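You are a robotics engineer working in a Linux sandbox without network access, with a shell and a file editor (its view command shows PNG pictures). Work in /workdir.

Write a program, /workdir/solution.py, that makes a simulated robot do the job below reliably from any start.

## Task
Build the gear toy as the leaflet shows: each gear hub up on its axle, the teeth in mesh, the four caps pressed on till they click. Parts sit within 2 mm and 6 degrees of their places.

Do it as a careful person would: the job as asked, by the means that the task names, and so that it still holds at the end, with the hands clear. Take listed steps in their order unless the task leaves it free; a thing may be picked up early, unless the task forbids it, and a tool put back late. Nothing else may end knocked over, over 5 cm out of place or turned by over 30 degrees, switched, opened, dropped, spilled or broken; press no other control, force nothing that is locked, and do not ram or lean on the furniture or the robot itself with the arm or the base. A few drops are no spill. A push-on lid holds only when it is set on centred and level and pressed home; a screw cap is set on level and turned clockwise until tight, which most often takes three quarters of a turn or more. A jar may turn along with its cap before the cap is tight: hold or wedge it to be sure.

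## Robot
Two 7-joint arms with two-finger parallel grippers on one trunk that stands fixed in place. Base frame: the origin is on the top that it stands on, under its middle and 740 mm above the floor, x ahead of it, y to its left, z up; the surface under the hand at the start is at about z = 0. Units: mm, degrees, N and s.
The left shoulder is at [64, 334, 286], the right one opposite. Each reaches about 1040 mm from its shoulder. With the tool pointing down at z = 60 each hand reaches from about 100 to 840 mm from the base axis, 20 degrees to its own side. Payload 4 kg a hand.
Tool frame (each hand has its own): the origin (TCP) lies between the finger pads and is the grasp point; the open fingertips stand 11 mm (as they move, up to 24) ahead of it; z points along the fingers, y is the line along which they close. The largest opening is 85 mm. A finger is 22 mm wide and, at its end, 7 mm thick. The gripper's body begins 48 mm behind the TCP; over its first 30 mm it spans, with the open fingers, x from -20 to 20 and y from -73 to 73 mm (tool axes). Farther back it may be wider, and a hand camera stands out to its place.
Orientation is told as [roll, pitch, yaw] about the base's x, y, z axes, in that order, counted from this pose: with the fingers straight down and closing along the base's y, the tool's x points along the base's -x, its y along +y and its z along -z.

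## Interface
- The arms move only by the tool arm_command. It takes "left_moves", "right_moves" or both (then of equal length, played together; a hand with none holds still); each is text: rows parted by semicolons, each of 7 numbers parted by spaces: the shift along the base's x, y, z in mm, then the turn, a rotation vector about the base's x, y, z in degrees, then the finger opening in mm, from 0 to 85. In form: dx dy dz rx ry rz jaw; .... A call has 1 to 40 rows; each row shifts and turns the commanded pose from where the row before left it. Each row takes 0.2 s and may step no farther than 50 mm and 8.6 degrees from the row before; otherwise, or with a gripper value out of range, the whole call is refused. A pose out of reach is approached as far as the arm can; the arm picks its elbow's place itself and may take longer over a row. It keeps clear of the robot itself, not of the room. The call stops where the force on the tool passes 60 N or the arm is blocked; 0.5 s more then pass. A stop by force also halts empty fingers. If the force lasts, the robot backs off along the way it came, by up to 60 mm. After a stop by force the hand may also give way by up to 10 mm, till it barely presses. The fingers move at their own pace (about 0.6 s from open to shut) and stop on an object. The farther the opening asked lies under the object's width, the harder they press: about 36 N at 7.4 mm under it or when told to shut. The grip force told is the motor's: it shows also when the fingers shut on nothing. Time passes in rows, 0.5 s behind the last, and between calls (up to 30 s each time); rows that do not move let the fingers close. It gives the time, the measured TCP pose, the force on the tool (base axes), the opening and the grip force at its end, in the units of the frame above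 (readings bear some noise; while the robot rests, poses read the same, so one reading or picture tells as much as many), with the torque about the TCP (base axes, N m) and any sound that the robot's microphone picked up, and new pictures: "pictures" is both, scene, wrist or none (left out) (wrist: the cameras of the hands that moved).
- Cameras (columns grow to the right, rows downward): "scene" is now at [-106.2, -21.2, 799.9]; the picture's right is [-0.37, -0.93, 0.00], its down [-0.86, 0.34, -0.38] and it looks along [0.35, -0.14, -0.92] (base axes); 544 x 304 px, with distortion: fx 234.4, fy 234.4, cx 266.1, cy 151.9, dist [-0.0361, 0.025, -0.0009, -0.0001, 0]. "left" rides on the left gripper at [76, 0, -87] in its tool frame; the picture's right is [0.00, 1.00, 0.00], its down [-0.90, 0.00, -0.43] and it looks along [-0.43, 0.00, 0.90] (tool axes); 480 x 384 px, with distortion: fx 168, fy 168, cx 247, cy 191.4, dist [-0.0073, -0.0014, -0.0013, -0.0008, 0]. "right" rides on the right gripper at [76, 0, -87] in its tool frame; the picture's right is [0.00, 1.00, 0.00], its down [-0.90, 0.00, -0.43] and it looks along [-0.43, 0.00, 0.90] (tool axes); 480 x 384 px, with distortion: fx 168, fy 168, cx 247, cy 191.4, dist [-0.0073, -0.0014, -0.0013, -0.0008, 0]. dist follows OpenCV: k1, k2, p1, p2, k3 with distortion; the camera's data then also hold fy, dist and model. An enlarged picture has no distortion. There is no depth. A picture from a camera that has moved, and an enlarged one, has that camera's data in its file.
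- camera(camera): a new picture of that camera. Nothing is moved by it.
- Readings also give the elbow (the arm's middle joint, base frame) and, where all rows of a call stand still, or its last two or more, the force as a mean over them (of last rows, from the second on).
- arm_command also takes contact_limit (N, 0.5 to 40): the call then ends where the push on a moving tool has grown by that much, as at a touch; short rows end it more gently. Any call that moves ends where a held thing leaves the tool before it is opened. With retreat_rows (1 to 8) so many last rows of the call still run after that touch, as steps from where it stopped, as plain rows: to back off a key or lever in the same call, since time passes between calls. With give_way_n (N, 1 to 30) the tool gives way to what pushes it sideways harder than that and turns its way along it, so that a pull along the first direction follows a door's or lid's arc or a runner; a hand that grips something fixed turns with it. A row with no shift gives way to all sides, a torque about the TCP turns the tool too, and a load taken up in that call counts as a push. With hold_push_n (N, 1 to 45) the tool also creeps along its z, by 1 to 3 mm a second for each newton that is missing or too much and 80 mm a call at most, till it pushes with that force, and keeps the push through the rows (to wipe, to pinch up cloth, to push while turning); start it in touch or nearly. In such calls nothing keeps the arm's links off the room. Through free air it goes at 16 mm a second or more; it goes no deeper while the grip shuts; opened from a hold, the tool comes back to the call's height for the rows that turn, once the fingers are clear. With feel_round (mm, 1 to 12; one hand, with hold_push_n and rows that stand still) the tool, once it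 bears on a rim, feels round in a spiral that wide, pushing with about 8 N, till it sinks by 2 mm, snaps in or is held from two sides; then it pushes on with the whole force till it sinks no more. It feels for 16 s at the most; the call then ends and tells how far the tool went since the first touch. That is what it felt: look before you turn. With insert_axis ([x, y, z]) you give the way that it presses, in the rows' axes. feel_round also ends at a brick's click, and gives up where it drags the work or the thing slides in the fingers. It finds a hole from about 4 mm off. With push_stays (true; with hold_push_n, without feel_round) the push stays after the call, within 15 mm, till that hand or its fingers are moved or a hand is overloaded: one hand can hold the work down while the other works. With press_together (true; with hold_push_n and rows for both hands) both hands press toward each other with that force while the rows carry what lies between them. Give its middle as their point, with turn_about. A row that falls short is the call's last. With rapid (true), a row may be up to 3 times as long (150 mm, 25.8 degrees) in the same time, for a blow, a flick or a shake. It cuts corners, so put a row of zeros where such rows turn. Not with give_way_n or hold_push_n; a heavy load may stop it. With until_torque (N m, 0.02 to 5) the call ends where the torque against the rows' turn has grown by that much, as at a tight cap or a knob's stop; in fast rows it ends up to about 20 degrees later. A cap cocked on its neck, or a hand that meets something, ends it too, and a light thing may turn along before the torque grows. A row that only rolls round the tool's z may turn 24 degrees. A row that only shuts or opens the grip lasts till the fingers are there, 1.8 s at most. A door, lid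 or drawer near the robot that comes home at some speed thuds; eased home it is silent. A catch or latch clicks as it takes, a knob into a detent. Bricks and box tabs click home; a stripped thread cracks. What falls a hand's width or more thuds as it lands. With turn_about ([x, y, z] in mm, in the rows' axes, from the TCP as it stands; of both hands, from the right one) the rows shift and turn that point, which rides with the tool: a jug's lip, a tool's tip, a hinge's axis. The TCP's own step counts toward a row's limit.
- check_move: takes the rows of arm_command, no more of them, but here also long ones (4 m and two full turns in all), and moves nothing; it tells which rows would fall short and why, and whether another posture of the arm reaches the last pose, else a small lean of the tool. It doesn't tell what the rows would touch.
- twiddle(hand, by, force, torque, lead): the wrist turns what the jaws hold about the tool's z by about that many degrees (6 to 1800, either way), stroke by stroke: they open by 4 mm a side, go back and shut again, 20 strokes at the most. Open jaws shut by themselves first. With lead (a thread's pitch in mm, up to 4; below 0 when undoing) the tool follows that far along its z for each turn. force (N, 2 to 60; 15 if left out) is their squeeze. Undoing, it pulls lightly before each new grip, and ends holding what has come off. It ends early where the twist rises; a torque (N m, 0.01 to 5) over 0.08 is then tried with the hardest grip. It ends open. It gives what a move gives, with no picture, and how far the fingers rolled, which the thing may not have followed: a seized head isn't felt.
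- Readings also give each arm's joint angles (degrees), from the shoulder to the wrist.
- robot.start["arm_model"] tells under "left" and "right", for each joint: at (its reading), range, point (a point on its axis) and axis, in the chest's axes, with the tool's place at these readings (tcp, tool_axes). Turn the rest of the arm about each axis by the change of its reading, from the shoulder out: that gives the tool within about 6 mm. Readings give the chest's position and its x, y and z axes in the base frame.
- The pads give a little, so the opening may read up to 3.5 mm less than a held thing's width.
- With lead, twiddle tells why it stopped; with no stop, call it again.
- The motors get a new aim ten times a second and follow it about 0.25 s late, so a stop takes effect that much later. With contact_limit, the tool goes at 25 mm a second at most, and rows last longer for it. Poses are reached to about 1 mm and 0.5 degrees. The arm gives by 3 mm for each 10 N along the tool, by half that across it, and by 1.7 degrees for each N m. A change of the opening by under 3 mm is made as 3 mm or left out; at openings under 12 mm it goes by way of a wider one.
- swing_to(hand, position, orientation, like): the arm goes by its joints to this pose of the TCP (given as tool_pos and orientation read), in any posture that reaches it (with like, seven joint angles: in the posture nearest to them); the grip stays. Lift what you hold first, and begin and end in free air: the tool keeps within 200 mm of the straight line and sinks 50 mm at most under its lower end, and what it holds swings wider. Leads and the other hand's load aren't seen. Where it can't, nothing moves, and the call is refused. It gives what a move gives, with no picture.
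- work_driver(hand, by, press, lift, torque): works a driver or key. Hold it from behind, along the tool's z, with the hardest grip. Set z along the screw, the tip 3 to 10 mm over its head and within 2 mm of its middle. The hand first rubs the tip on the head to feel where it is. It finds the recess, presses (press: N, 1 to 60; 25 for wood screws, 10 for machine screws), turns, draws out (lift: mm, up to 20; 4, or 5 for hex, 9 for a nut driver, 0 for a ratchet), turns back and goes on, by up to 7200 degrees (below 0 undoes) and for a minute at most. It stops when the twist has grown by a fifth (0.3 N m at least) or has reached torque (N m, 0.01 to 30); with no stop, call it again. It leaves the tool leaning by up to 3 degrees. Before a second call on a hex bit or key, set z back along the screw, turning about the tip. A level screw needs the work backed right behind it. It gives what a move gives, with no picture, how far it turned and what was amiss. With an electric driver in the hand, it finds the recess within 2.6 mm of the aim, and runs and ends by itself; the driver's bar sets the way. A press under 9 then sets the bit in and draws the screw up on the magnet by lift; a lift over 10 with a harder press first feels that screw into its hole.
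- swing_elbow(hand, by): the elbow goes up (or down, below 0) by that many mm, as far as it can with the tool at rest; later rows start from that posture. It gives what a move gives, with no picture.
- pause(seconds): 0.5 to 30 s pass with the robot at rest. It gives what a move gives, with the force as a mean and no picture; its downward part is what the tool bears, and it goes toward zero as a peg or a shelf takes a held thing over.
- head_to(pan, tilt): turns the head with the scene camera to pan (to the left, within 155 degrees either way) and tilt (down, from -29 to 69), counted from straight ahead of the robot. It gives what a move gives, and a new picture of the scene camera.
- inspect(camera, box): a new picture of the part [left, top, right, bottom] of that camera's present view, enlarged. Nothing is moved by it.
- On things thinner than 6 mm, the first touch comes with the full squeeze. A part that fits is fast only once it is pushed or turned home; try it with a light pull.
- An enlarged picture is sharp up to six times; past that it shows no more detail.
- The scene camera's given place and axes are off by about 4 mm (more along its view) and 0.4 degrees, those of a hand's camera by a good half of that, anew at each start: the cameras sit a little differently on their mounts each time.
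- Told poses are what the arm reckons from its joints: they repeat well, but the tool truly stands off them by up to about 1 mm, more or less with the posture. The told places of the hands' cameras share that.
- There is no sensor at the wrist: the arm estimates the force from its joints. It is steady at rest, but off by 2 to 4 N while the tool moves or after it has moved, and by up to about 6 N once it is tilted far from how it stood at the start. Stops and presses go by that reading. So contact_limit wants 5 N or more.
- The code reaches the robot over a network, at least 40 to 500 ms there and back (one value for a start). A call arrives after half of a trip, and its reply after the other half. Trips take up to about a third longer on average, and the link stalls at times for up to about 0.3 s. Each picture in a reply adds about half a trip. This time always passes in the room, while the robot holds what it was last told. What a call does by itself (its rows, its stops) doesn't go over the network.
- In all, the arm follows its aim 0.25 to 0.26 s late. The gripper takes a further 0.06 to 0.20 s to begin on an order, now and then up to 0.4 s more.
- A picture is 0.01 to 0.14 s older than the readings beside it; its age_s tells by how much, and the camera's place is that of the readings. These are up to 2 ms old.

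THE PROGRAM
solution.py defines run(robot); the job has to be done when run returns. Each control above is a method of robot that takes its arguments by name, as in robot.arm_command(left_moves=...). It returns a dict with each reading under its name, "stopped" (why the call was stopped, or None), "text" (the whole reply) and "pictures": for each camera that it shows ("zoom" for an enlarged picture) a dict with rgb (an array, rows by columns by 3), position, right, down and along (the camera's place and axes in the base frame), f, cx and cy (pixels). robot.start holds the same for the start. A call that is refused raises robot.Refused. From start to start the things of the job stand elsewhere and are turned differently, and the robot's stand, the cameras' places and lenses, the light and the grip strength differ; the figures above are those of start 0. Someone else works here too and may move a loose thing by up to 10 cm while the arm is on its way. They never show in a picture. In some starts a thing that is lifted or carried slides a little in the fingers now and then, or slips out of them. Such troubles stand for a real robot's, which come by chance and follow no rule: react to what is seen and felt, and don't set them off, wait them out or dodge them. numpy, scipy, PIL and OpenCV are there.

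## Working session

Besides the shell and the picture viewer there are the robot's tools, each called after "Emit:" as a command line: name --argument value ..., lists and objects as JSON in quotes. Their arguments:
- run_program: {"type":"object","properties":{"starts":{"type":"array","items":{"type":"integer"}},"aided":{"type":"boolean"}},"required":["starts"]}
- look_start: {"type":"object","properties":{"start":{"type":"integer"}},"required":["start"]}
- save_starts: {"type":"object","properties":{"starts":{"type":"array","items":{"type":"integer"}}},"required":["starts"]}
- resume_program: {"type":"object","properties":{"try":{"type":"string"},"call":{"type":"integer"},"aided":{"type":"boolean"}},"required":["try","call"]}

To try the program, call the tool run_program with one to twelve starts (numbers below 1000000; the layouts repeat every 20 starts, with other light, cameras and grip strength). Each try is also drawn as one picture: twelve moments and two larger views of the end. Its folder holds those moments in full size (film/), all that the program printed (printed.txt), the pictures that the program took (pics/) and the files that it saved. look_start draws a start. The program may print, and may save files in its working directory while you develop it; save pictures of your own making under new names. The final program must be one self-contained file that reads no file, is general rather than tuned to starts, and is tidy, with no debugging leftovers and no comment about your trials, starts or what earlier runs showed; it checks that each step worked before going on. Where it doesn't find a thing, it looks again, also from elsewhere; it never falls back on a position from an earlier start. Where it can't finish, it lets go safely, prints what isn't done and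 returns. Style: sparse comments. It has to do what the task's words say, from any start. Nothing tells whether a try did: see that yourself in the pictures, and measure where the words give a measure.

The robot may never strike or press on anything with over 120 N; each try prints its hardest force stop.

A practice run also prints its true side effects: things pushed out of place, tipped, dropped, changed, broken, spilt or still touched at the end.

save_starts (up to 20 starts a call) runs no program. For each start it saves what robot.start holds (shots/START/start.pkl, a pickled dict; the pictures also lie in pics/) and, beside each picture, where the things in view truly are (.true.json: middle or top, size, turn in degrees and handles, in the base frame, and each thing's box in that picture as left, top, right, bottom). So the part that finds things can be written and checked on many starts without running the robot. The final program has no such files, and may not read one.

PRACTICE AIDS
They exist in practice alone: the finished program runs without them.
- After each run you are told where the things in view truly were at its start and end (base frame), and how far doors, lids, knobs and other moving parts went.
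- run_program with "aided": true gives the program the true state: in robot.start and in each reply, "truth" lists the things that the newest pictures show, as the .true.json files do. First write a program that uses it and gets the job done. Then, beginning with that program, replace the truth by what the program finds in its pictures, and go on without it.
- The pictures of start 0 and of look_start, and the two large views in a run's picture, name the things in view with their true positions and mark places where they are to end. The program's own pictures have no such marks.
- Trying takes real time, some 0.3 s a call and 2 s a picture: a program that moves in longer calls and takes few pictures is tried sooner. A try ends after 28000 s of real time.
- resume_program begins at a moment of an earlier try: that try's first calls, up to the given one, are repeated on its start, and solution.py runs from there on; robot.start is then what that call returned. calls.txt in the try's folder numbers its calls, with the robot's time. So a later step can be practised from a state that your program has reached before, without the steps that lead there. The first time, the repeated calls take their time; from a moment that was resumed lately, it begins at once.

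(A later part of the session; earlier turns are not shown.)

View /workdir/pics/a.png

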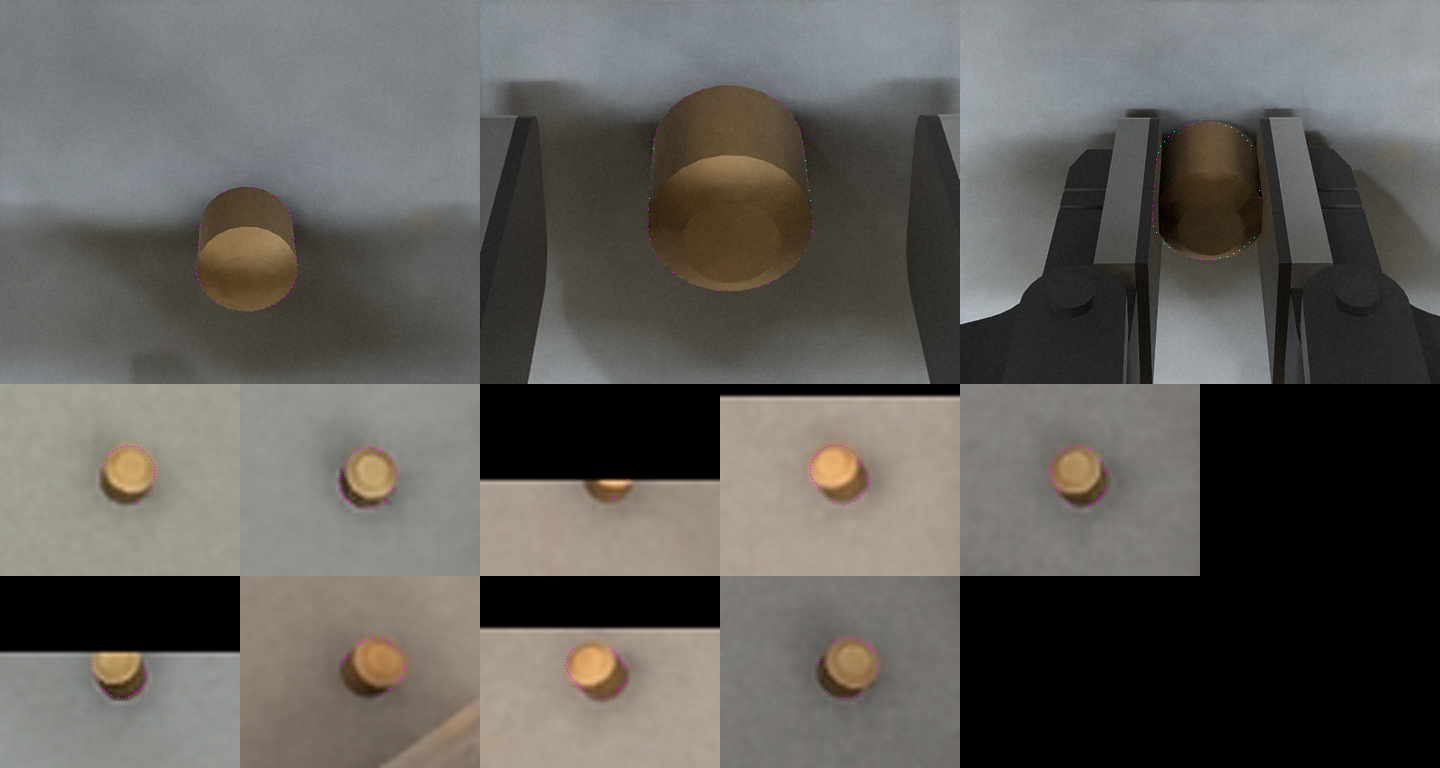

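```bash
cd /workdir && ls -la . src && cat src/a_head.py src/b_see.py
```

```text
.:
total 88
drwxr-xr-x  7 agent agent  4096 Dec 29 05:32 .
drwxr-xr-x 22 root  root   4096 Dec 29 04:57 ..
-rw-r--r--  1 agent agent  1022 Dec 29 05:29 body.py
-rw-r--r--  1 agent agent  1884 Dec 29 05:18 exlib.py
-rw-r--r--  1 agent agent  1463 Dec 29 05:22 geo.pkl
-rw-r--r--  1 agent agent  1447 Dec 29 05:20 m1.py
-rw-r--r--  1 agent agent  6158 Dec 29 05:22 m2.py
-rw-r--r--  1 agent agent   627 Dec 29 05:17 mont.py
-rw-r--r--  1 agent agent   742 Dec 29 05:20 off.py
drwxr-xr-x  2 agent agent  4096 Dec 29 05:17 pics
drwxr-xr-x 13 agent agent  4096 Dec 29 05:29 runs
drwxr-xr-x 22 agent agent  4096 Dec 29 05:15 shots
-rw-r--r--  1 agent agent 10193 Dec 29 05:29 solution.py
drwxr-xr-x  2 agent agent  4096 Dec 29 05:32 src
drwxr-xr-x  3 agent agent  4096 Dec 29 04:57 start0
-rw-r--r--  1 agent agent  1075 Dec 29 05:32 t1.py
-rw-r--r--  1 agent agent  1409 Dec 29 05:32 t2.py
-rw-r--r--  1 agent agent   778 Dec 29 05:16 truth.py
-rw-r--r--  1 agent agent   802 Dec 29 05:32 tv.py

src:
total 40
drwxr-xr-x 2 agent agent  4096 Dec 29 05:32 .
drwxr-xr-x 7 agent agent  4096 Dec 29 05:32 ..
-rw-r--r-- 1 agent agent  3299 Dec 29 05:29 a_head.py
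-rw-r--r-- 1 agent agent 18033 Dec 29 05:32 b_see.py
-rw-r--r-- 1 agent agent  5872 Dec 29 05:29 d_arm.py
"""Builds the gear toy: red, yellow, blue and green gear in mesh, then the four caps."""
from collections import namedtuple

import cv2
import numpy as np
from scipy import ndimage as ndi
from scipy.optimize import least_squares
from scipy.spatial.transform import Rotation

# The kit, in mm. A part's origin is the middle of its underside.
COLOURS = ("red", "yellow", "blue", "green")
TEETH = {"red": 22, "yellow": 13, "blue": 19, "green": 16}
MODULE, PLATE, HUB_R, HUB_TOP, HOLE_R = 3.0, 6.0, 11.0, 20.0, 4.25
CRANK_AT, CRANK_R, CRANK_TOP = 23.0, 5.5, 33.0
CAP_R, CAP_TOP = 8.5, 17.0
CAP_PROFILE = ((8.5, 0.0), (8.5, 14.0), (7.0, 15.8), (4.8, 17.0))
BOARD_HALF, BOARD_TOP, BOARD_CORNER = np.array([112.5, 60.0]), 20.0, 14.0
AXLES = {"red": (-60.6, -5.9), "yellow": (-15.82, 22.08), "blue": (23.75, -5.62), "green": (69.48, 20.78)}
AXLE_R, AXLE_TOP, WASHER_R, SEAT = 4.0, 52.0, 9.5, 22.0
CAP_SEAT = SEAT + HUB_TOP
LEAFLET_HALF, LEAFLET_DEPTH, LEAFLET_TOP, LEAFLET_LEAN = 210.0, 195.0, 265.0, np.radians(22)

# The robot.
TIP = 24.0
WRIST = 310.0
UPPER_ARM, FOREARM = 421.0, 314.0
MAST_R = 45.0
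DOWN = np.diag([-1.0, 1.0, -1.0])
X, Y, Z = np.eye(3)


class Setback(Exception):
    """A step did not work; the job goes on from a fresh look."""


def unit(v):
    return v / np.maximum(np.linalg.norm(v, axis=-1, keepdims=True), 1e-9)


def wrap(angle, period=360.0):
    return (angle + period / 2) % period - period / 2


def bearing(v):
    return np.degrees(np.arctan2(v[1], v[0]))


def turn(axis, degrees=1.0):
    return cv2.Rodrigues(np.radians(degrees) * np.asarray(axis, float))[0]


def rotvec(rot):
    return Rotation.from_matrix(rot).as_rotvec(degrees=True)


def ring(radius, z, angles):
    """Points of a level circle, and their counter-clockwise tangents."""
    radius, z, angles = np.broadcast_arrays(radius, z, angles)
    c, s = np.cos(angles), np.sin(angles)
    return np.stack([radius * c, radius * s, z], -1), np.stack([-s, c, 0 * c], -1)


def around(n):
    return np.linspace(0, 2 * np.pi, n, endpoint=False)


class Pose:
    def __init__(self, pos=(0, 0, 0), rot=np.eye(3)):
        self.pos, self.rot = np.array(pos, float), np.array(rot, float)

    @staticmethod
    def level(xy, z=0.0, yaw=0.0):
        return Pose((xy[0], xy[1], z), turn(Z, yaw))

    def __matmul__(self, other):
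        return Pose(self.apply(other.pos), self.rot @ other.rot)

    def apply(self, points):
        return np.asarray(points, float) @ self.rot.T + self.pos

    def inverse(self):
        return Pose(-self.rot.T @ self.pos, self.rot.T)

    def shifted(self, by):
        return Pose(self.pos + by, self.rot)

    def at_height(self, z):
        return Pose((*self.xy, z), self.rot)

    def turned(self, degrees):
        return Pose(self.pos, turn(Z, degrees) @ self.rot)

    def distance(self, other):
        return np.linalg.norm(self.pos - other.pos)

    @property
    def xy(self):
        return self.pos[:2]

    @property
    def yaw(self):
        return bearing(self.rot[:, 0])

    @property
    def tilt(self):
        return np.degrees(np.arccos(np.clip(self.rot[2, 2], -1, 1)))


def tool_pose(pos, yaw, lean=0.0):
    """Fingers down; a positive lean moves the wrist away from the camera's side."""
    return Pose(pos, turn(Z, yaw) @ turn(Y, lean) @ DOWN)


# RGB weights that rise on a colour and vanish on grey; EITHER_WAY takes any change of colour.
TINTS = {"red": (1, -1, 0), "yellow": (0, 1, -1), "blue": (-0.5, -0.5, 1), "green": (-0.5, 1, -0.5)}
BRIGHT, WOOD, EITHER_WAY = (0.33, 0.33, 0.33), (1, 0, -1), (0, 0, 0)
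HUES = {"red": (0, 16), "yellow": (47, 13), "blue": (218, 22), "green": (132, 35)}

Edges = namedtuple("Edges", "points tangents tints")
Matches = namedtuple("Matches", "view points pixels normals tried")
Fit = namedtuple("Fit", "pose share matches")


def box(low, high):
    return np.array([[x, y, z] for x in (low[0], high[0]) for y in (low[1], high[1]) for z in (low[2], high[2])], float)


def drum(radius, bottom, top, xy=(0, 0)):
    return ring(radius, np.array([[bottom], [top]]), around(20))[0].reshape(-1, 3) + (*xy, 0)


class View:
    """A picture with its camera's pose, and the solids known to stand in front of the work."""

    def __init__(self, picture, error=Pose(), screens=()):
        self.image = picture["rgb"].astype(np.float32)
        self.f, self.centre = picture["f"], np.array([picture["cx"], picture["cy"]])
        self.told = Pose(picture["position"], Rotation.from_matrix(
            np.array([picture["right"], picture["down"], picture["along"]]).T).as_matrix())
        self.pose = self.told @ error
        self.screens = list(screens)
        self.size = np.array(self.image.shape[1::-1])

    def local(self, points):
        return (points - self.pose.pos) @ self.pose.rot

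    def project(self, points):
        q = self.local(points)
        return q[..., :2] / np.maximum(q[..., 2:], 1.0) * self.f + self.centre

    def sample(self, pixels):
        pixels = np.clip(pixels, -9, 9999).astype(np.float32)
        return cv2.remap(self.image, pixels[..., 0], pixels[..., 1], cv2.INTER_LINEAR)

    def shows(self, points, solids=(), margin=3):
        """Which points lie within the picture and are not covered by a convex solid."""
        free = np.full(self.size[::-1], 255, np.uint8)
        for solid in (*self.screens, *solids):
            hull = cv2.convexHull(np.clip(self.project(solid), -9999, 9999).astype(np.int32))
            cv2.fillConvexPoly(free, hull, 0)
            cv2.polylines(free, [hull], True, 0, 2 * margin)
        pixels = self.project(points)
        inside = ((pixels > margin) & (pixels < self.size - 1 - margin)).all(-1)
        u, v = np.moveaxis(np.where(inside[..., None], pixels, 0).astype(int), -1, 0)
        return inside & (free[v, u] > 0)

    def scale(self, point):
        return self.f / max(self.local(point)[2], 1.0)


class Plan:
    """A view redrawn as a map of a level plane, with colours relative to the table's grey."""

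    def __init__(self, view, z, low, high, step=1.0):
        self.low, self.step = np.array(low, float), step
        x, y = np.meshgrid(np.arange(low[0], high[0], step), np.arange(low[1], high[1], step), indexing="ij")
        points = np.stack([x, y, np.full_like(x, z)], -1)
        self.valid = view.shows(points, margin=1)
        rgb = view.sample(view.project(points)) + 4
        seen = rgb[self.valid] if self.valid.any() else np.ones((1, 3))
        grey = np.median(seen[seen.sum(1) >= 0.4 * np.percentile(seen.sum(1), 80)], 0)
        self.rgb = np.where(self.valid[..., None], rgb / grey, 1).astype(np.float32)
        self.hue, self.saturation, self.value = cv2.split(cv2.cvtColor(self.rgb, cv2.COLOR_RGB2HSV))

    def place(self, index):
        return self.low + self.step * np.array(index)

    def coloured(self, colour, least=0.4):
        middle, spread = HUES[colour]
        least += 0.2 * (colour == "yellow")
        return (np.abs(wrap(self.hue - middle)) < spread) & (self.saturation > least) & (self.value > 0.25)

    def shifter(self, layer, reach):
        """A function that gives the layer as seen at an offset from each cell."""
        pad = int(reach / self.step) + 2
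        padded = np.pad(layer.astype(np.float32), pad, mode="edge")

        def shifted(offset):
            i, j = np.rint(np.asarray(offset[:2]) / self.step).astype(int) + pad
            return padded[i:i + layer.shape[0], j:j + layer.shape[1]]
        return shifted

    def best_pose(self, score, yaws):
        best = -np.inf, None
        for yaw in yaws:
            scores = score(turn(Z, yaw))
            index = np.unravel_index(scores.argmax(), scores.shape)
            if scores[index] > best[0]:
                best = scores[index], Pose.level(self.place(index), 0, yaw)
        return best


def edges(points, tangents, tint, keep=None):
    """Edge points; seen from the camera, the tinted side lies to the left of the tangents."""
    points, tangents = points.reshape(-1, 3), tangents.reshape(-1, 3)
    keep = np.ones(len(points), bool) if keep is None else keep.ravel()
    return Edges(points[keep], tangents[keep], np.tile(np.float32(tint), (keep.sum(), 1)))


def join(parts):
    return Edges(*(np.concatenate(column) for column in zip(*parts)))


def pitch_radius(colour):
    return MODULE * TEETH[colour] / 2


def tip_radius(colour):
    return pitch_radius(colour) + MODULE


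def crank_solid():
    return drum(CRANK_R, PLATE, CRANK_TOP, (CRANK_AT, 0))


def gear_solids(colour):
    solids = [drum(tip_radius(colour), 0, PLATE), drum(HUB_R, PLATE, HUB_TOP)]
    return solids + [crank_solid()] * (colour == "red")


def cap_solid():
    radii, heights = np.array(CAP_PROFILE).T
    return ring(radii[:, None], heights[:, None], around(48))[0].reshape(-1, 3)


def facing(view, pose, xy=(0, 0)):
    eye = pose.inverse().apply(view.pose.pos)
    return np.radians(bearing(eye[:2] - xy)), np.linalg.norm(eye[:2] - xy)


def hub_edges(view, pose, colour, xy=(0, 0), z=0.0):
    """The two arcs where the hub's dark side meets the coloured faces."""
    toward, distance = facing(view, pose, xy)
    angles = toward + np.linspace(-1.1, 1.1, 20 if distance > 35 else 0)
    top, tangents = ring(HUB_R, HUB_TOP, angles)
    foot = ring(HUB_R, PLATE, angles)[0]
    return edges(np.stack([top, foot]) + (*xy, z), np.stack([tangents, -tangents]), TINTS[colour])


def tooth_edges(colour, z):
    n, pitch, pressure = TEETH[colour], pitch_radius(colour), np.radians(25)

    def half_width(radius):
        angle = np.arccos(np.minimum(pitch * np.cos(pressure) / radius, 1))
        return 2.08 / pitch + np.tan(pressure) - pressure - np.tan(angle) + angle

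    radii, teeth = pitch + np.array([-2.0, -0.5, 1.0, 2.2]), around(n)[:, None]
    parts = [edges(*ring(pitch - 1.25 * MODULE, z, teeth + np.pi / n), TINTS[colour])]
    for side in (1, -1):
        a, b = (ring(r, z, teeth + side * half_width(r))[0] for r in (radii, radii - 0.01 * side))
        parts.append(edges(a, unit(b - a), TINTS[colour]))
    return join(parts)


def gear_model(colour, on_axle=False, covers=()):
    teeth = tooth_edges(colour, PLATE)

    def model(view, pose):
        tall = [pose.apply(solid) for solid in gear_solids(colour)[1:]]
        seen = view.shows(pose.apply(teeth.points), [*tall, *covers])
        rest = [hub_edges(view, pose, colour)]
        if not on_axle:
            points, tangents = ring(HOLE_R, HUB_TOP, around(20))
            rest.append(edges(points, -tangents, TINTS[colour]))
        rest = join(rest)
        clear = view.shows(pose.apply(rest.points), tall[1:])
        return join([Edges(*(c[seen] for c in teeth)), Edges(*(c[clear] for c in rest))])
    return model


def outline_edges(view, pose, solid, tint, count=60):
    """The silhouette of a convex solid."""
    pixels = view.project(pose.apply(solid))
    order = cv2.convexHull(pixels.astype(np.float32), clockwise=True, returnPoints=False).ravel()
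    order = np.r_[order, order[0]]
    length = np.r_[0, np.cumsum(np.linalg.norm(np.diff(pixels[order], axis=0), axis=1))]
    marks = (np.arange(count) + 0.5) / count * length[-1]
    a, b = (np.stack([np.interp(marks + d, length, solid[order, k]) for k in range(3)], 1)
            for d in (0, 0.002 * length[-1]))
    return edges(a, unit(b - a), tint)


def cap_model(tint):
    solid = cap_solid()
    return lambda view, pose: outline_edges(view, pose, solid, tint)


def board_outline(z, spacing=8.0):
    parts = []
    for k in range(4):
        along, out = turn(Z, 90 * k)[:, :2].T
        half = abs(along[:2] @ BOARD_HALF) - BOARD_CORNER - 2
        steps = np.linspace(-half, half, int(2 * half / spacing))[:, None]
        points = steps * along - out * abs(out[:2] @ BOARD_HALF) + z * Z
        parts.append(edges(points, np.tile(along, (len(points), 1)), BRIGHT))
    return join(parts)


def board_model(gears):
    """The board with the gears that sit on it; gears maps a colour to its turn on the board."""
    outline = board_outline(BOARD_TOP)

    def model(view, pose):
        solids = {c: [Pose.level(AXLES[c], SEAT, gears[c]).apply(s) for s in gear_solids(c)] for c in gears}
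        pins = {c: drum(AXLE_R, SEAT, AXLE_TOP, AXLES[c]) for c in COLOURS}
        parts = [(outline, [*pins.values(), *sum(solids.values(), [])])]
        for colour, xy in AXLES.items():
            others = [s for c in gears if c != colour for s in solids[c]]
            if colour in gears:
                parts.append((hub_edges(view, pose, colour, xy, SEAT), solids.get("red", [])[2:]))
                continue
            toward, distance = facing(view, pose, xy)
            near = np.cos(around(32) - toward) > WASHER_R / max(distance, 1)
            points, tangents = ring(WASHER_R, np.where(near, BOARD_TOP, SEAT), around(32))
            parts.append((edges(points + (*xy, 0), tangents, TINTS[colour]), [pins[colour], *others]))
            pin = np.vstack([drum(AXLE_R, SEAT, AXLE_TOP - 1, xy), drum(AXLE_R - 1, SEAT, AXLE_TOP, xy)])
            side = outline_edges(view, pose, pin, EITHER_WAY, 40)
            parts.append((edges(side.points, side.tangents, EITHER_WAY, side.points[:, 2] > SEAT + 12), []))
        kept = []
        for part, covers in parts:
            seen = view.shows(pose.apply(part.points), [pose.apply(s) for s in covers])
            kept.append(Edges(*(column[seen] for column in part)))
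        return join(kept)
    return model


def match(view, model, pose, reach):
    """Looks across each edge of the model, reach mm either way, for the edge in the picture."""
    points, tangents, tints = model(view, pose)
    pixels = view.project(pose.apply(points))
    if len(points) < 8:
        return Matches(view, points[:0], pixels[:0], pixels[:0], len(points))
    along = unit(view.project(pose.apply(points + 0.05 * tangents)) - pixels)
    normals = np.stack([-along[:, 1], along[:, 0]], 1)
    scale = view.scale(pose.pos)
    reach = max(reach * scale, 2.5)
    steps = np.arange(-np.ceil(reach) - 3, np.ceil(reach) + 3.1, 0.5)
    across = pixels[:, None] + steps[:, None] * normals[:, None]
    profile = np.mean([view.sample(across + k * along[:, None]) for k in (-1, 0, 1)], 0)
    slope = ndi.gaussian_filter1d(profile, 2.0, axis=1, order=1, mode="nearest") * 2
    fall = np.where(tints.any(1)[:, None], -(slope * tints[:, None]).sum(2), np.linalg.norm(slope, axis=2) / 1.7)
    peaks = (fall[:, 1:-1] > fall[:, :-2]) & (fall[:, 1:-1] >= fall[:, 2:]) & (np.abs(steps[1:-1]) <= reach)
    best = (peaks * fall[:, 1:-1] * (1 - 0.5 * np.abs(steps[1:-1]) / reach)).argmax(1)
    rows = np.arange(len(points))
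    before, top, after = (fall[rows, best + k] for k in range(3))
    found = peaks[rows, best] & (top > 1.5) & (top > 0.12 * np.percentile(top, 75))
    found &= ((across > 0) & (across < view.size - 1)).all((1, 2))
    offset = steps[best + 1] + 0.25 * (before - after) / np.minimum(before - 2 * top + after, -1e-6)
    return Matches(view, points[found], (pixels + offset[:, None] * normals)[found], normals[found], len(points))


def misses(matches, pose):
    return ((matches.view.project(pose.apply(matches.points)) - matches.pixels) * matches.normals).sum(1)


def nudged(pose, twist):
    return Pose(pose.pos + twist[:3], turn(twist[3:]) @ pose.rot)


def fit(views, model, guess, freedom, reaches, frame=np.eye(3), start=None):
    """The pose at which the model's edges lie best on the pictures.

    freedom says how far it may stray from the guess: three shifts and three turns in the given frame."""
    pose = start or guess
    stiffness = np.kron(np.eye(2), frame).T / np.array(freedom)[:, None]
    for reach in reaches:
        found = [match(view, model, pose, reach) for view in views]
        for narrowing in (0.5, 0.3, 0.2, 0.2):
            stray = np.r_[pose.pos - guess.pos, rotvec(pose.rot @ guess.rot.T)]
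            normal, pull = stiffness.T @ stiffness, stiffness.T @ stiffness @ stray
            for m in found:
                miss = misses(m, pose)
                jac = np.stack([misses(m, nudged(pose, 0.01 * e)) - miss for e in np.eye(6)], 1) / 0.01
                spread = max(narrowing * reach * m.view.scale(pose.pos), 0.7)
                weight = 1 / (1 + (miss / spread) ** 2) ** 2 * min(1, 60 / max(len(miss), 1)) / 0.3
                normal += jac.T @ (jac * weight[:, None])
                pull += jac.T @ (miss * weight)
            pose = nudged(pose, -np.linalg.solve(normal, pull))
    hits = sum((np.abs(misses(m, pose)) < max(1.2, 0.3 * m.view.scale(pose.pos))).sum() for m in found)
    return Fit(pose, hits / max(sum(m.tried for m in found), 30), found)


def tooth_search(view, colour, guess, reach, covers=()):
    """Shifts and turns a gear within its plane to where its teeth stand out best."""
    n, pitch = TEETH[colour], pitch_radius(colour)
    angles = around(6 * n)
    circle = ring(pitch + np.array([[-1.5], [0.5]]), PLATE, angles)[0].reshape(-1, 3)
    grid = np.arange(-reach, reach + 0.1, 1.0)
    shifts = np.array([(x, y, 0) for x in grid for y in grid])
    points = guess.apply(shifts[:, None] + circle)
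    tint = view.sample(view.project(points)) @ np.float32(TINTS[colour])
    seen = view.shows(points, covers)
    tint = (tint - (tint * seen).sum(1, keepdims=True) / np.maximum(seen.sum(1, keepdims=True), 1)) * seen
    wave = tint @ np.tile(np.exp(1j * n * angles), 2)
    best = np.abs(wave).argmax()
    return guess @ Pose.level(shifts[best], 0, np.degrees(np.angle(wave[best])) / n)


def crank_search(view, pose):
    """Turns the red gear by whole teeth till its crank lies on the one in the picture."""
    options = [pose @ Pose.level((0, 0), 0, yaw) for yaw in np.degrees(around(TEETH["red"]))]
    knob = np.vstack([drum(3.5, z, z + 4, (CRANK_AT, 0)) for z in (14, 22, 28)])
    points = np.array([option.apply(knob) for option in options])
    r, g, b = np.moveaxis(np.log(view.sample(view.project(points)) + 8), -1, 0)
    wood = np.clip(np.minimum(g - b, 0.45 - np.abs(r - g - 0.25)), -0.1, 0.3)
    return options[(wood * view.shows(points)).mean(1).argmax()]


ON_TABLE = (9, 9, 2.0, 0.3, 0.3, 9)


def fit_gear(view, colour, guess, reach, freedom=ON_TABLE, on_axle=False, covers=()):
    pose = tooth_search(view, colour, guess, reach, covers)
    if colour == "red":
        pose = crank_search(view, pose)
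    return fit([view], gear_model(colour, on_axle, covers), pose, freedom, (2.0, 1.2, 0.8, 0.6), pose.rot)


def find_gears(view, plan, colour):
    area = np.pi * pitch_radius(colour) ** 2
    mask = cv2.morphologyEx(plan.coloured(colour).astype(np.uint8), cv2.MORPH_CLOSE, np.ones((7, 7)))
    _, _, stats, centres = cv2.connectedComponentsWithStats(mask)
    fits = []
    for size, centre in zip(stats[1:, 4] * plan.step ** 2, centres[1:]):
        if 0.4 * area < size < 1.7 * area:
            fits.append(fit_gear(view, colour, Pose.level(plan.place(centre[::-1])), 9))
    return sorted((f for f in fits if f.share > 0.5), key=lambda f: -f.share)


def wood_spots(plan):
    """Places of cap-sized spots that are more wood-coloured than what lies round them."""
    r, g, b = cv2.split(np.log(cv2.GaussianBlur(plan.rgb, (0, 0), 2.5 / plan.step)))
    warm = r - b
    beside = plan.shifter(warm, 21)
    contrast = warm - np.sort([beside(p) for p in ring(20, 0, around(12))[0]], 0)[-3]
    contrast *= (g - b > 0.3 * warm) & (g - b < 0.85 * warm) & (warm < 1.2) & (plan.value > 0.3)
    contrast = cv2.GaussianBlur(np.maximum(contrast, 0), (0, 0), 3 / plan.step)
    peaks = (contrast > 0.1) & (contrast == ndi.maximum_filter(contrast, int(15 / plan.step)))
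    return [plan.place(index) for index in np.argwhere(peaks)]


def fit_cap(views, guess, depth=1.0, reaches=(4, 3, 2, 1.2, 0.8)):
    return fit(views, cap_model(WOOD), guess, (9, 9, depth, 0.1, 0.1, 0.1), reaches)


def find_caps(view, plan):
    fits = [fit_cap([view], Pose.level(xy)) for xy in wood_spots(plan)]
    return sorted((f for f in fits if f.share > 0.0), key=lambda f: -f.share)


def find_board(view, low, high):
    plan = Plan(view, BOARD_TOP, low, high, 3.0)
    light = plan.shifter(np.log(plan.rgb.mean(2)), 140)
    tinted = {c: plan.shifter(ndi.maximum_filter(plan.coloured(c, 0.25), 5), 140) for c in COLOURS}
    points, tangents, _ = board_outline(0, 18)
    outward = np.cross(tangents, Z)

    def score(rot):
        steps = [np.clip(light(rot @ (p - 5 * n)) - light(rot @ (p + 6 * n)), 0, 0.15) for p, n in zip(points, outward)]
        colours = [tinted[c](rot @ (*AXLES[c], 0)) for c in COLOURS]
        return np.mean(steps, 0) / 0.15 + 0.5 * np.mean(colours, 0)

    best, pose = plan.best_pose(score, range(0, 360, 4))
    return best, pose


def find_leaflet(view, low, high):
    """The middle of the leaflet's foot, with x pointing behind it."""
    plan = Plan(view, 0, low, high, 3.0)
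    light = plan.shifter(np.log(plan.rgb.mean(2)), 290)

    def score(rot):
        def step(ys):
            rises = [np.maximum(light(rot @ (3, y, 0)), light(rot @ (7, y, 0))) - light(rot @ (-4, y, 0)) for y in ys]
            return np.clip(rises, 0, 0.1).mean(0) / 0.1
        beyond = LEAFLET_HALF + np.arange(10, 60, 10)
        return step(np.linspace(-200, 200, 21)) - 0.25 * step(beyond) - 0.25 * step(-beyond)

    best, pose = plan.best_pose(score, np.arange(-21, 22, 1.5))
    return best, pose
```

```bash
cd /workdir && cat src/d_arm.py off.py tv.py truth.py exlib.py mont.py && cat solution.py | tail -60
```

```text
class Arm:
    def __init__(self, robot, side):
        self.robot, self.side = robot, side
        start = robot.start
        model = start["arm_model"][side]
        chest = Pose(start["chest position"], np.array(start["chest axes"]).T)
        self.points, self.axes = chest.apply(model["point"]), np.array(model["axis"]) @ chest.rot.T
        self.zero = np.array(model["at"])
        self.zero_pose = chest @ Pose(model["tcp"], np.array(model["tool_axes"]).T)
        self.shoulder = np.array([*self.points[0, :2], self.points[1, 2]])
        self.outward = np.sign(self.shoulder[1])
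        self.roll_sign = np.sign(self.axes[6] @ self.zero_pose.rot[:, 2])
        self.read(start)
        self.aim, self.jaw = self.pose, min(self.width, 85.0)
        self.camera = Camera(robot, side, self)
        self.load = None

    def read(self, reply):
        rpy = Rotation.from_euler("xyz", reply[self.side + "_orientation"], degrees=True)
        self.pose = Pose(reply[self.side + "_tool_pos"], rpy.as_matrix() @ DOWN)
        self.force = np.array(reply[self.side + "_force"])
        self.width = reply[self.side + "_width"]
        self.joints = np.array(reply[self.side + "_joint angles"])
        self.elbow = np.array(reply[self.side + "_elbow"])
        self.stopped, self.text = reply["stopped"], reply["text"]

    def azimuth(self, pos):
        return bearing(pos - self.shoulder)

    def posture(self, pose):
        """With the elbow straight up: the wrist's distance, the elbow, and the last joint's roll (0..360)."""
        wrist = pose.pos - WRIST * pose.rot[:, 2]
        span = np.linalg.norm(wrist - self.shoulder)
        along = (wrist - self.shoulder) / span
        foot = (span ** 2 + UPPER_ARM ** 2 - FOREARM ** 2) / (2 * span)
        rise = np.sqrt(max(UPPER_ARM ** 2 - foot ** 2, 0))
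        elbow = self.shoulder + foot * along + rise * unit(Z - along[2] * along)
        hinge = unit(np.cross(wrist - elbow, pose.rot[:, 2]))
        roll = np.degrees(np.arctan2(hinge @ -pose.rot[:, 0], hinge @ pose.rot[:, 1])) % 360
        return span, elbow, roll

    @property
    def roll(self):
        return 180 - self.roll_sign * self.joints[6]

    def reaches(self, pose):
        span, _, roll = self.posture(pose)
        return 256 < span < 715 and 22 < roll < 338

    def solve(self, pose):
        """Joint angles for a pose, with the elbow up."""
        q = self.joints.copy()
        q[0] = np.sign(self.axes[0, 2]) * self.azimuth(pose.pos)
        q[[1, 2, 3, 4, 5]] = 30, 0, 100, 0, 50
        q[6] = self.roll_sign * (180 - self.posture(pose)[2])
        free = [0, 1, 3, 4, 5, 6]
        for _ in range(30):
            link, points, axes = Pose(), [], []
            for point, axis, angle in zip(self.points, self.axes, q - self.zero):
                points.append(link.apply(point))
                axes.append(link.rot @ axis)
                rot = turn(axis, angle)
                link = link @ Pose(point - rot @ point, rot)
            tool = link @ self.zero_pose
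            error = np.r_[(pose.pos - tool.pos) / 300, np.radians(rotvec(pose.rot @ tool.rot.T))]
            jac = np.hstack([np.cross(axes, tool.pos - np.array(points)) / 300, axes]).T[:, free]
            step = np.degrees(np.linalg.solve(jac.T @ jac + 1e-3 * np.eye(6), jac.T @ error))
            q[free] += step * min(1, 20 / max(np.abs(step).max(), 1e-9))
        return q

    def rows(self, path, step=40.0, step_turn=7.0):
        rows, last = [], self.aim
        for pose in path:
            shift, spin = pose.pos - last.pos, rotvec(pose.rot @ last.rot.T)
            n = int(max(np.linalg.norm(shift) / step, np.linalg.norm(spin) / step_turn)) + 1
            rows += [np.r_[shift, spin] / n] * n
            last = pose
        return rows

    def spell(self, rows):
        return {self.side + "_moves": ";".join(" ".join(f"{v:.3f}" for v in (*row, self.jaw)) for row in rows)}

    def command(self, rows, **options):
        self.read(self.robot.arm_command(**self.spell(rows), **options))

    def can_follow(self, path):
        """Asks the robot whether the arm gets along this path."""
        rows = self.rows(path, 500.0, 45.0)[:40]
        try:
            return "fall short" not in self.robot.check_move(**self.spell(rows))["text"]
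        except self.robot.Refused:
            return False

    def move(self, *path, step=40.0, **options):
        """Follows a path; False if the arm was stopped or fell short."""
        rows = self.rows(path, step) + [np.zeros(6)]
        for first in range(0, len(rows), 40):
            self.command(rows[first:first + 40], **options)
            if self.stopped or "out of reach" in self.text:
                self.aim = self.pose
                return False
        near = self.pose.distance(path[-1]) < 2
        self.aim = path[-1] if near else self.pose
        return True

    def settle(self, goal, within=0.4):
        """Moves to a pose, then nudges the aim against the joints' friction."""
        if not self.move(goal):
            return False
        for _ in range(5):
            miss = goal.pos - self.pose.pos
            if np.linalg.norm(miss[:2]) < within:
                break
            self.move(self.aim.shifted(0.7 * miss))
        return True

    def swing(self, pose):
        rpy = Rotation.from_matrix(pose.rot @ DOWN).as_euler("xyz", degrees=True)
        try:
            self.read(self.robot.swing_to(hand=self.side, position=pose.pos.tolist(), orientation=rpy.tolist(),
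                                          like=self.solve(pose).tolist()))
        except self.robot.Refused:
            return False
        arrived = not self.stopped and self.pose.distance(pose) < 3
        self.aim = pose if arrived else self.pose
        return arrived

    def grip(self, opening):
        self.jaw = opening
        self.command([np.zeros(6)] * 2)


import numpy as np, cv2, pickle, json
from PIL import Image
from scipy import ndimage as ndi
def load(path):
    d=json.load(open(path[:-4]+'.json')); d={k:(np.array(v) if isinstance(v,list) else v) for k,v in d.items()}
    d['rgb']=np.array(Image.open(path).convert('RGB')); return d
def proj(p,P):
    q=(np.asarray(P,float)-p['position'])@np.array([p['right'],p['down'],p['along']]).T
    return q[...,:2]/q[...,2:]*p['f']+[p['cx'],p['cy']]
def back(p,uv,z):
    uv=np.asarray(uv,float); d=((uv[...,:1]-p['cx'])*p['right']+(uv[...,1:]-p['cy'])*p['down'])/p['f']+p['along']
    return p['position']+d*(z-p['position'][2])/d[...,2:]
def samp(img,uv):
    return cv2.remap(img,uv[...,0].astype('f4'),uv[...,1].astype('f4'),cv2.INTER_LINEAR)
import glob,time,re,sys
exec(open('src/a_head.py').read()+open('src/b_see.py').read())
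from off import load
from truth import truth
from PIL import Image
def draw(view,fits,model=None):
    im=view.image.astype('u1').copy()
    for f in fits:
        for m in f.matches:
            if m.view is view:
                for u,e in zip(view.project(f.pose.apply(m.points)),misses(m,f.pose)): cv2.circle(im,tuple(np.round(u).astype(int)),0,(255,0,255) if abs(e)<1.2 else (0,255,255),-1)
    return im
def sheet(ims,cols,out='pics/a.png',s=1):
    w=max(i.shape[1] for i in ims);h=max(i.shape[0] for i in ims)
    M=Image.new('RGB',(w*cols,h*((len(ims)+cols-1)//cols)))
    for k,i in enumerate(ims): M.paste(Image.fromarray(i),(k%cols*w,k//cols*h))
    M.resize((int(M.width*s),int(M.height*s))).save(out)
import json,glob,pickle
def truth(s):
    out=[]
    for c in ['scene','left','right']:
        for t in json.load(open(f'shots/{s}/pics/000_{c}.true.json'))['things']:
            if not any(o['name']==t['name'] and o['centre']==t['centre'] for o in out): out.append(t)
    return out
if __name__=='__main__':
  for s in range(20):
    d=pickle.load(open(f'shots/{s}/start.pkl','rb'))
    print('==',s,d['left_tool_pos'],d['right_tool_pos'],d['head pan, tilt'],d['pictures']['scene']['position'], d['pictures']['scene']['f'], d['pictures']['left']['f'])
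    print('  '+'; '.join(f"{t['name']} {[int(x) for x in t['centre']]} {[int(x) for x in t['size']] if t['name'] not in('axle cap',) else ''} y{int(t['yaw'])}"+(f" tilt{t['tilt']}" if t['tilt'] else '') for t in truth(s)))
import numpy as np, pickle
from scipy.spatial.transform import Rotation as Rot
R0=np.diag([-1.,1,-1])
def rpy(r): return Rot.from_euler('xyz',r,degrees=True)
class X:
    def __init__(s,robot):
        s.r=robot; s.st=robot.start; s.jaw={'left':85,'right':85}; s.log=[]
    def mv(s,hand,p,o=(0,0,0),jaw=None,step=45,**kw):
        if jaw is not None: s.jaw[hand]=jaw
        d=np.array(p,float)-np.array(s.st[hand+'_tool_pos'])
        rv=(rpy(o)*rpy(s.st[hand+'_orientation']).inv()).as_rotvec(degrees=True)
        n=int(max(np.ceil(np.linalg.norm(d)/step),np.ceil(np.linalg.norm(rv)/8),1))
        rows=';'.join(' '.join(f'{v:.3f}' for v in [*(d/n),*(rv/n),s.jaw[hand]]) for _ in range(n))
        s.st=s.r.arm_command(**{hand+'_moves':rows},**kw)
        s.say(hand); return s.st
    def say(s,hand):
        t=s.st; print(hand,t['t'],t[hand+'_tool_pos'],t[hand+'_orientation'],'F',t[hand+'_force'],'w',t[hand+'_width'],t[hand+'_finger_force'],t['stopped'],[l for l in t['text'].split('\n') if not l.startswith(('left_','right_','t:','chest','head','left joints','right joints'))])
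    def zoom(s,cam,P,half_mm,name=''):
        if cam=='scene': c=s.r.start['pictures']['scene']; o=c['position']; A=np.array([c['right'],c['down'],c['along']])
        else:
            c=s.r.start['pictures'][cam]; R=rpy(s.st[cam+'_orientation']).as_matrix()@R0
            o=np.array(s.st[cam+'_tool_pos'])+R@[76,0,-87]; A=np.array([[0,1,0],[-.9025,0,-.4308],[-.4308,0,.9025]])@R.T
        q=A@(np.array(P)-o); u=c['cx']+c['f']*q[0]/q[2]; v=c['cy']+c['f']*q[1]/q[2]; h=c['f']*half_mm/q[2]
        r=s.r.inspect(camera=cam,box=[int(u-h*1.25),int(v-h),int(u+h*1.25),int(v+h)])
        s.log.append((name,cam,r['pictures']['zoom'],s.st[cam+'_tool_pos'] if cam!='scene' else None,s.st[cam+'_orientation'] if cam!='scene' else None))
        pickle.dump(s.log,open('log.pkl','wb'))
        return r
import sys
from PIL import Image, ImageDraw
def mont(files,out,cols=3,scale=1):
    ims=[Image.open(f).convert('RGB') for f in files]
    w=int(max(i.width for i in ims)*scale);h=int(max(i.height for i in ims)*scale)
    M=Image.new('RGB',(w*cols,h*((len(ims)+cols-1)//cols)))
    for k,i in enumerate(ims):
        i=i.resize((int(i.width*scale),int(i.height*scale)),Image.LANCZOS)
        ImageDraw.Draw(i).text((2,2),'/'.join(files[k].split('/')[-3::2]),fill=(255,0,255))
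        M.paste(i,(k%cols*w,k//cols*h))
    M.save(out)
if __name__=='__main__':
    mont(sys.argv[4:],sys.argv[1],int(sys.argv[2]),float(sys.argv[3]))

    def move(self, *path, step=40.0, **options):
        """Follows a path; False if the arm was stopped or fell short."""
        rows = self.rows(path, step) + [np.zeros(6)]
        for first in range(0, len(rows), 40):
            self.command(rows[first:first + 40], **options)
            if self.stopped or "out of reach" in self.text:
                self.aim = self.pose
                return False
        near = self.pose.distance(path[-1]) < 2
        self.aim = path[-1] if near else self.pose
        return True

    def settle(self, goal, within=0.4):
        """Moves to a pose, then nudges the aim against the joints' friction."""
        if not self.move(goal):
            return False
        for _ in range(5):
            miss = goal.pos - self.pose.pos
            if np.linalg.norm(miss[:2]) < within:
                break
            self.move(self.aim.shifted(0.7 * miss))
        return True

    def swing(self, pose):
        rpy = Rotation.from_matrix(pose.rot @ DOWN).as_euler("xyz", degrees=True)
        try:
            self.read(self.robot.swing_to(hand=self.side, position=pose.pos.tolist(), orientation=rpy.tolist(),
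                                          like=self.solve(pose).tolist()))
        except self.robot.Refused:
            return False
        arrived = not self.stopped and self.pose.distance(pose) < 3
        self.aim = pose if arrived else self.pose
        return arrived

    def grip(self, opening):
        self.jaw = opening
        self.command([np.zeros(6)] * 2)


class Camera:
    def __init__(s,*a): pass
def run(robot):
    arms=[Arm(robot,s) for s in('left','right')]
    for a in arms:
        print(a.side,a.roll_sign,a.roll,a.posture(a.pose),a.joints,a.solve(a.pose).round(1))
        az=a.outward*35; p=a.shoulder+turn(Z,az)@[320,0,0]; p[2]=350
        up=a.pose.at_height(350)
        a.move(up,Pose(p,turn(Z,az-a.azimuth(a.pose.pos))@up.rot))
        print(a.joints,a.stopped,a.pose.pos)
        g=tool_pose(p,az+a.outward*-90)
        print(a.swing(g),a.joints,a.solve(g).round(1),a.roll,a.posture(g))
    r=robot.head_to(pan=0,tilt=65); c=r['pictures']['scene']
    A=np.array([c['right'],c['down'],c['along']])
    for x in (90,430):
        for y in (-240,240):
            P=np.array([[x+i*200,y+j*290,0] for i in(-1,1) for j in(-1,1)])
            q=(P-c['position'])@A.T; uv=q[:,:2]/q[:,2:]*c['f']+[c['cx'],c['cy']]
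            robot.inspect(camera='scene',box=[int(v) for v in np.r_[uv.min(0),uv.max(0)]])
    robot.camera(camera='left'); robot.camera(camera='right')
```

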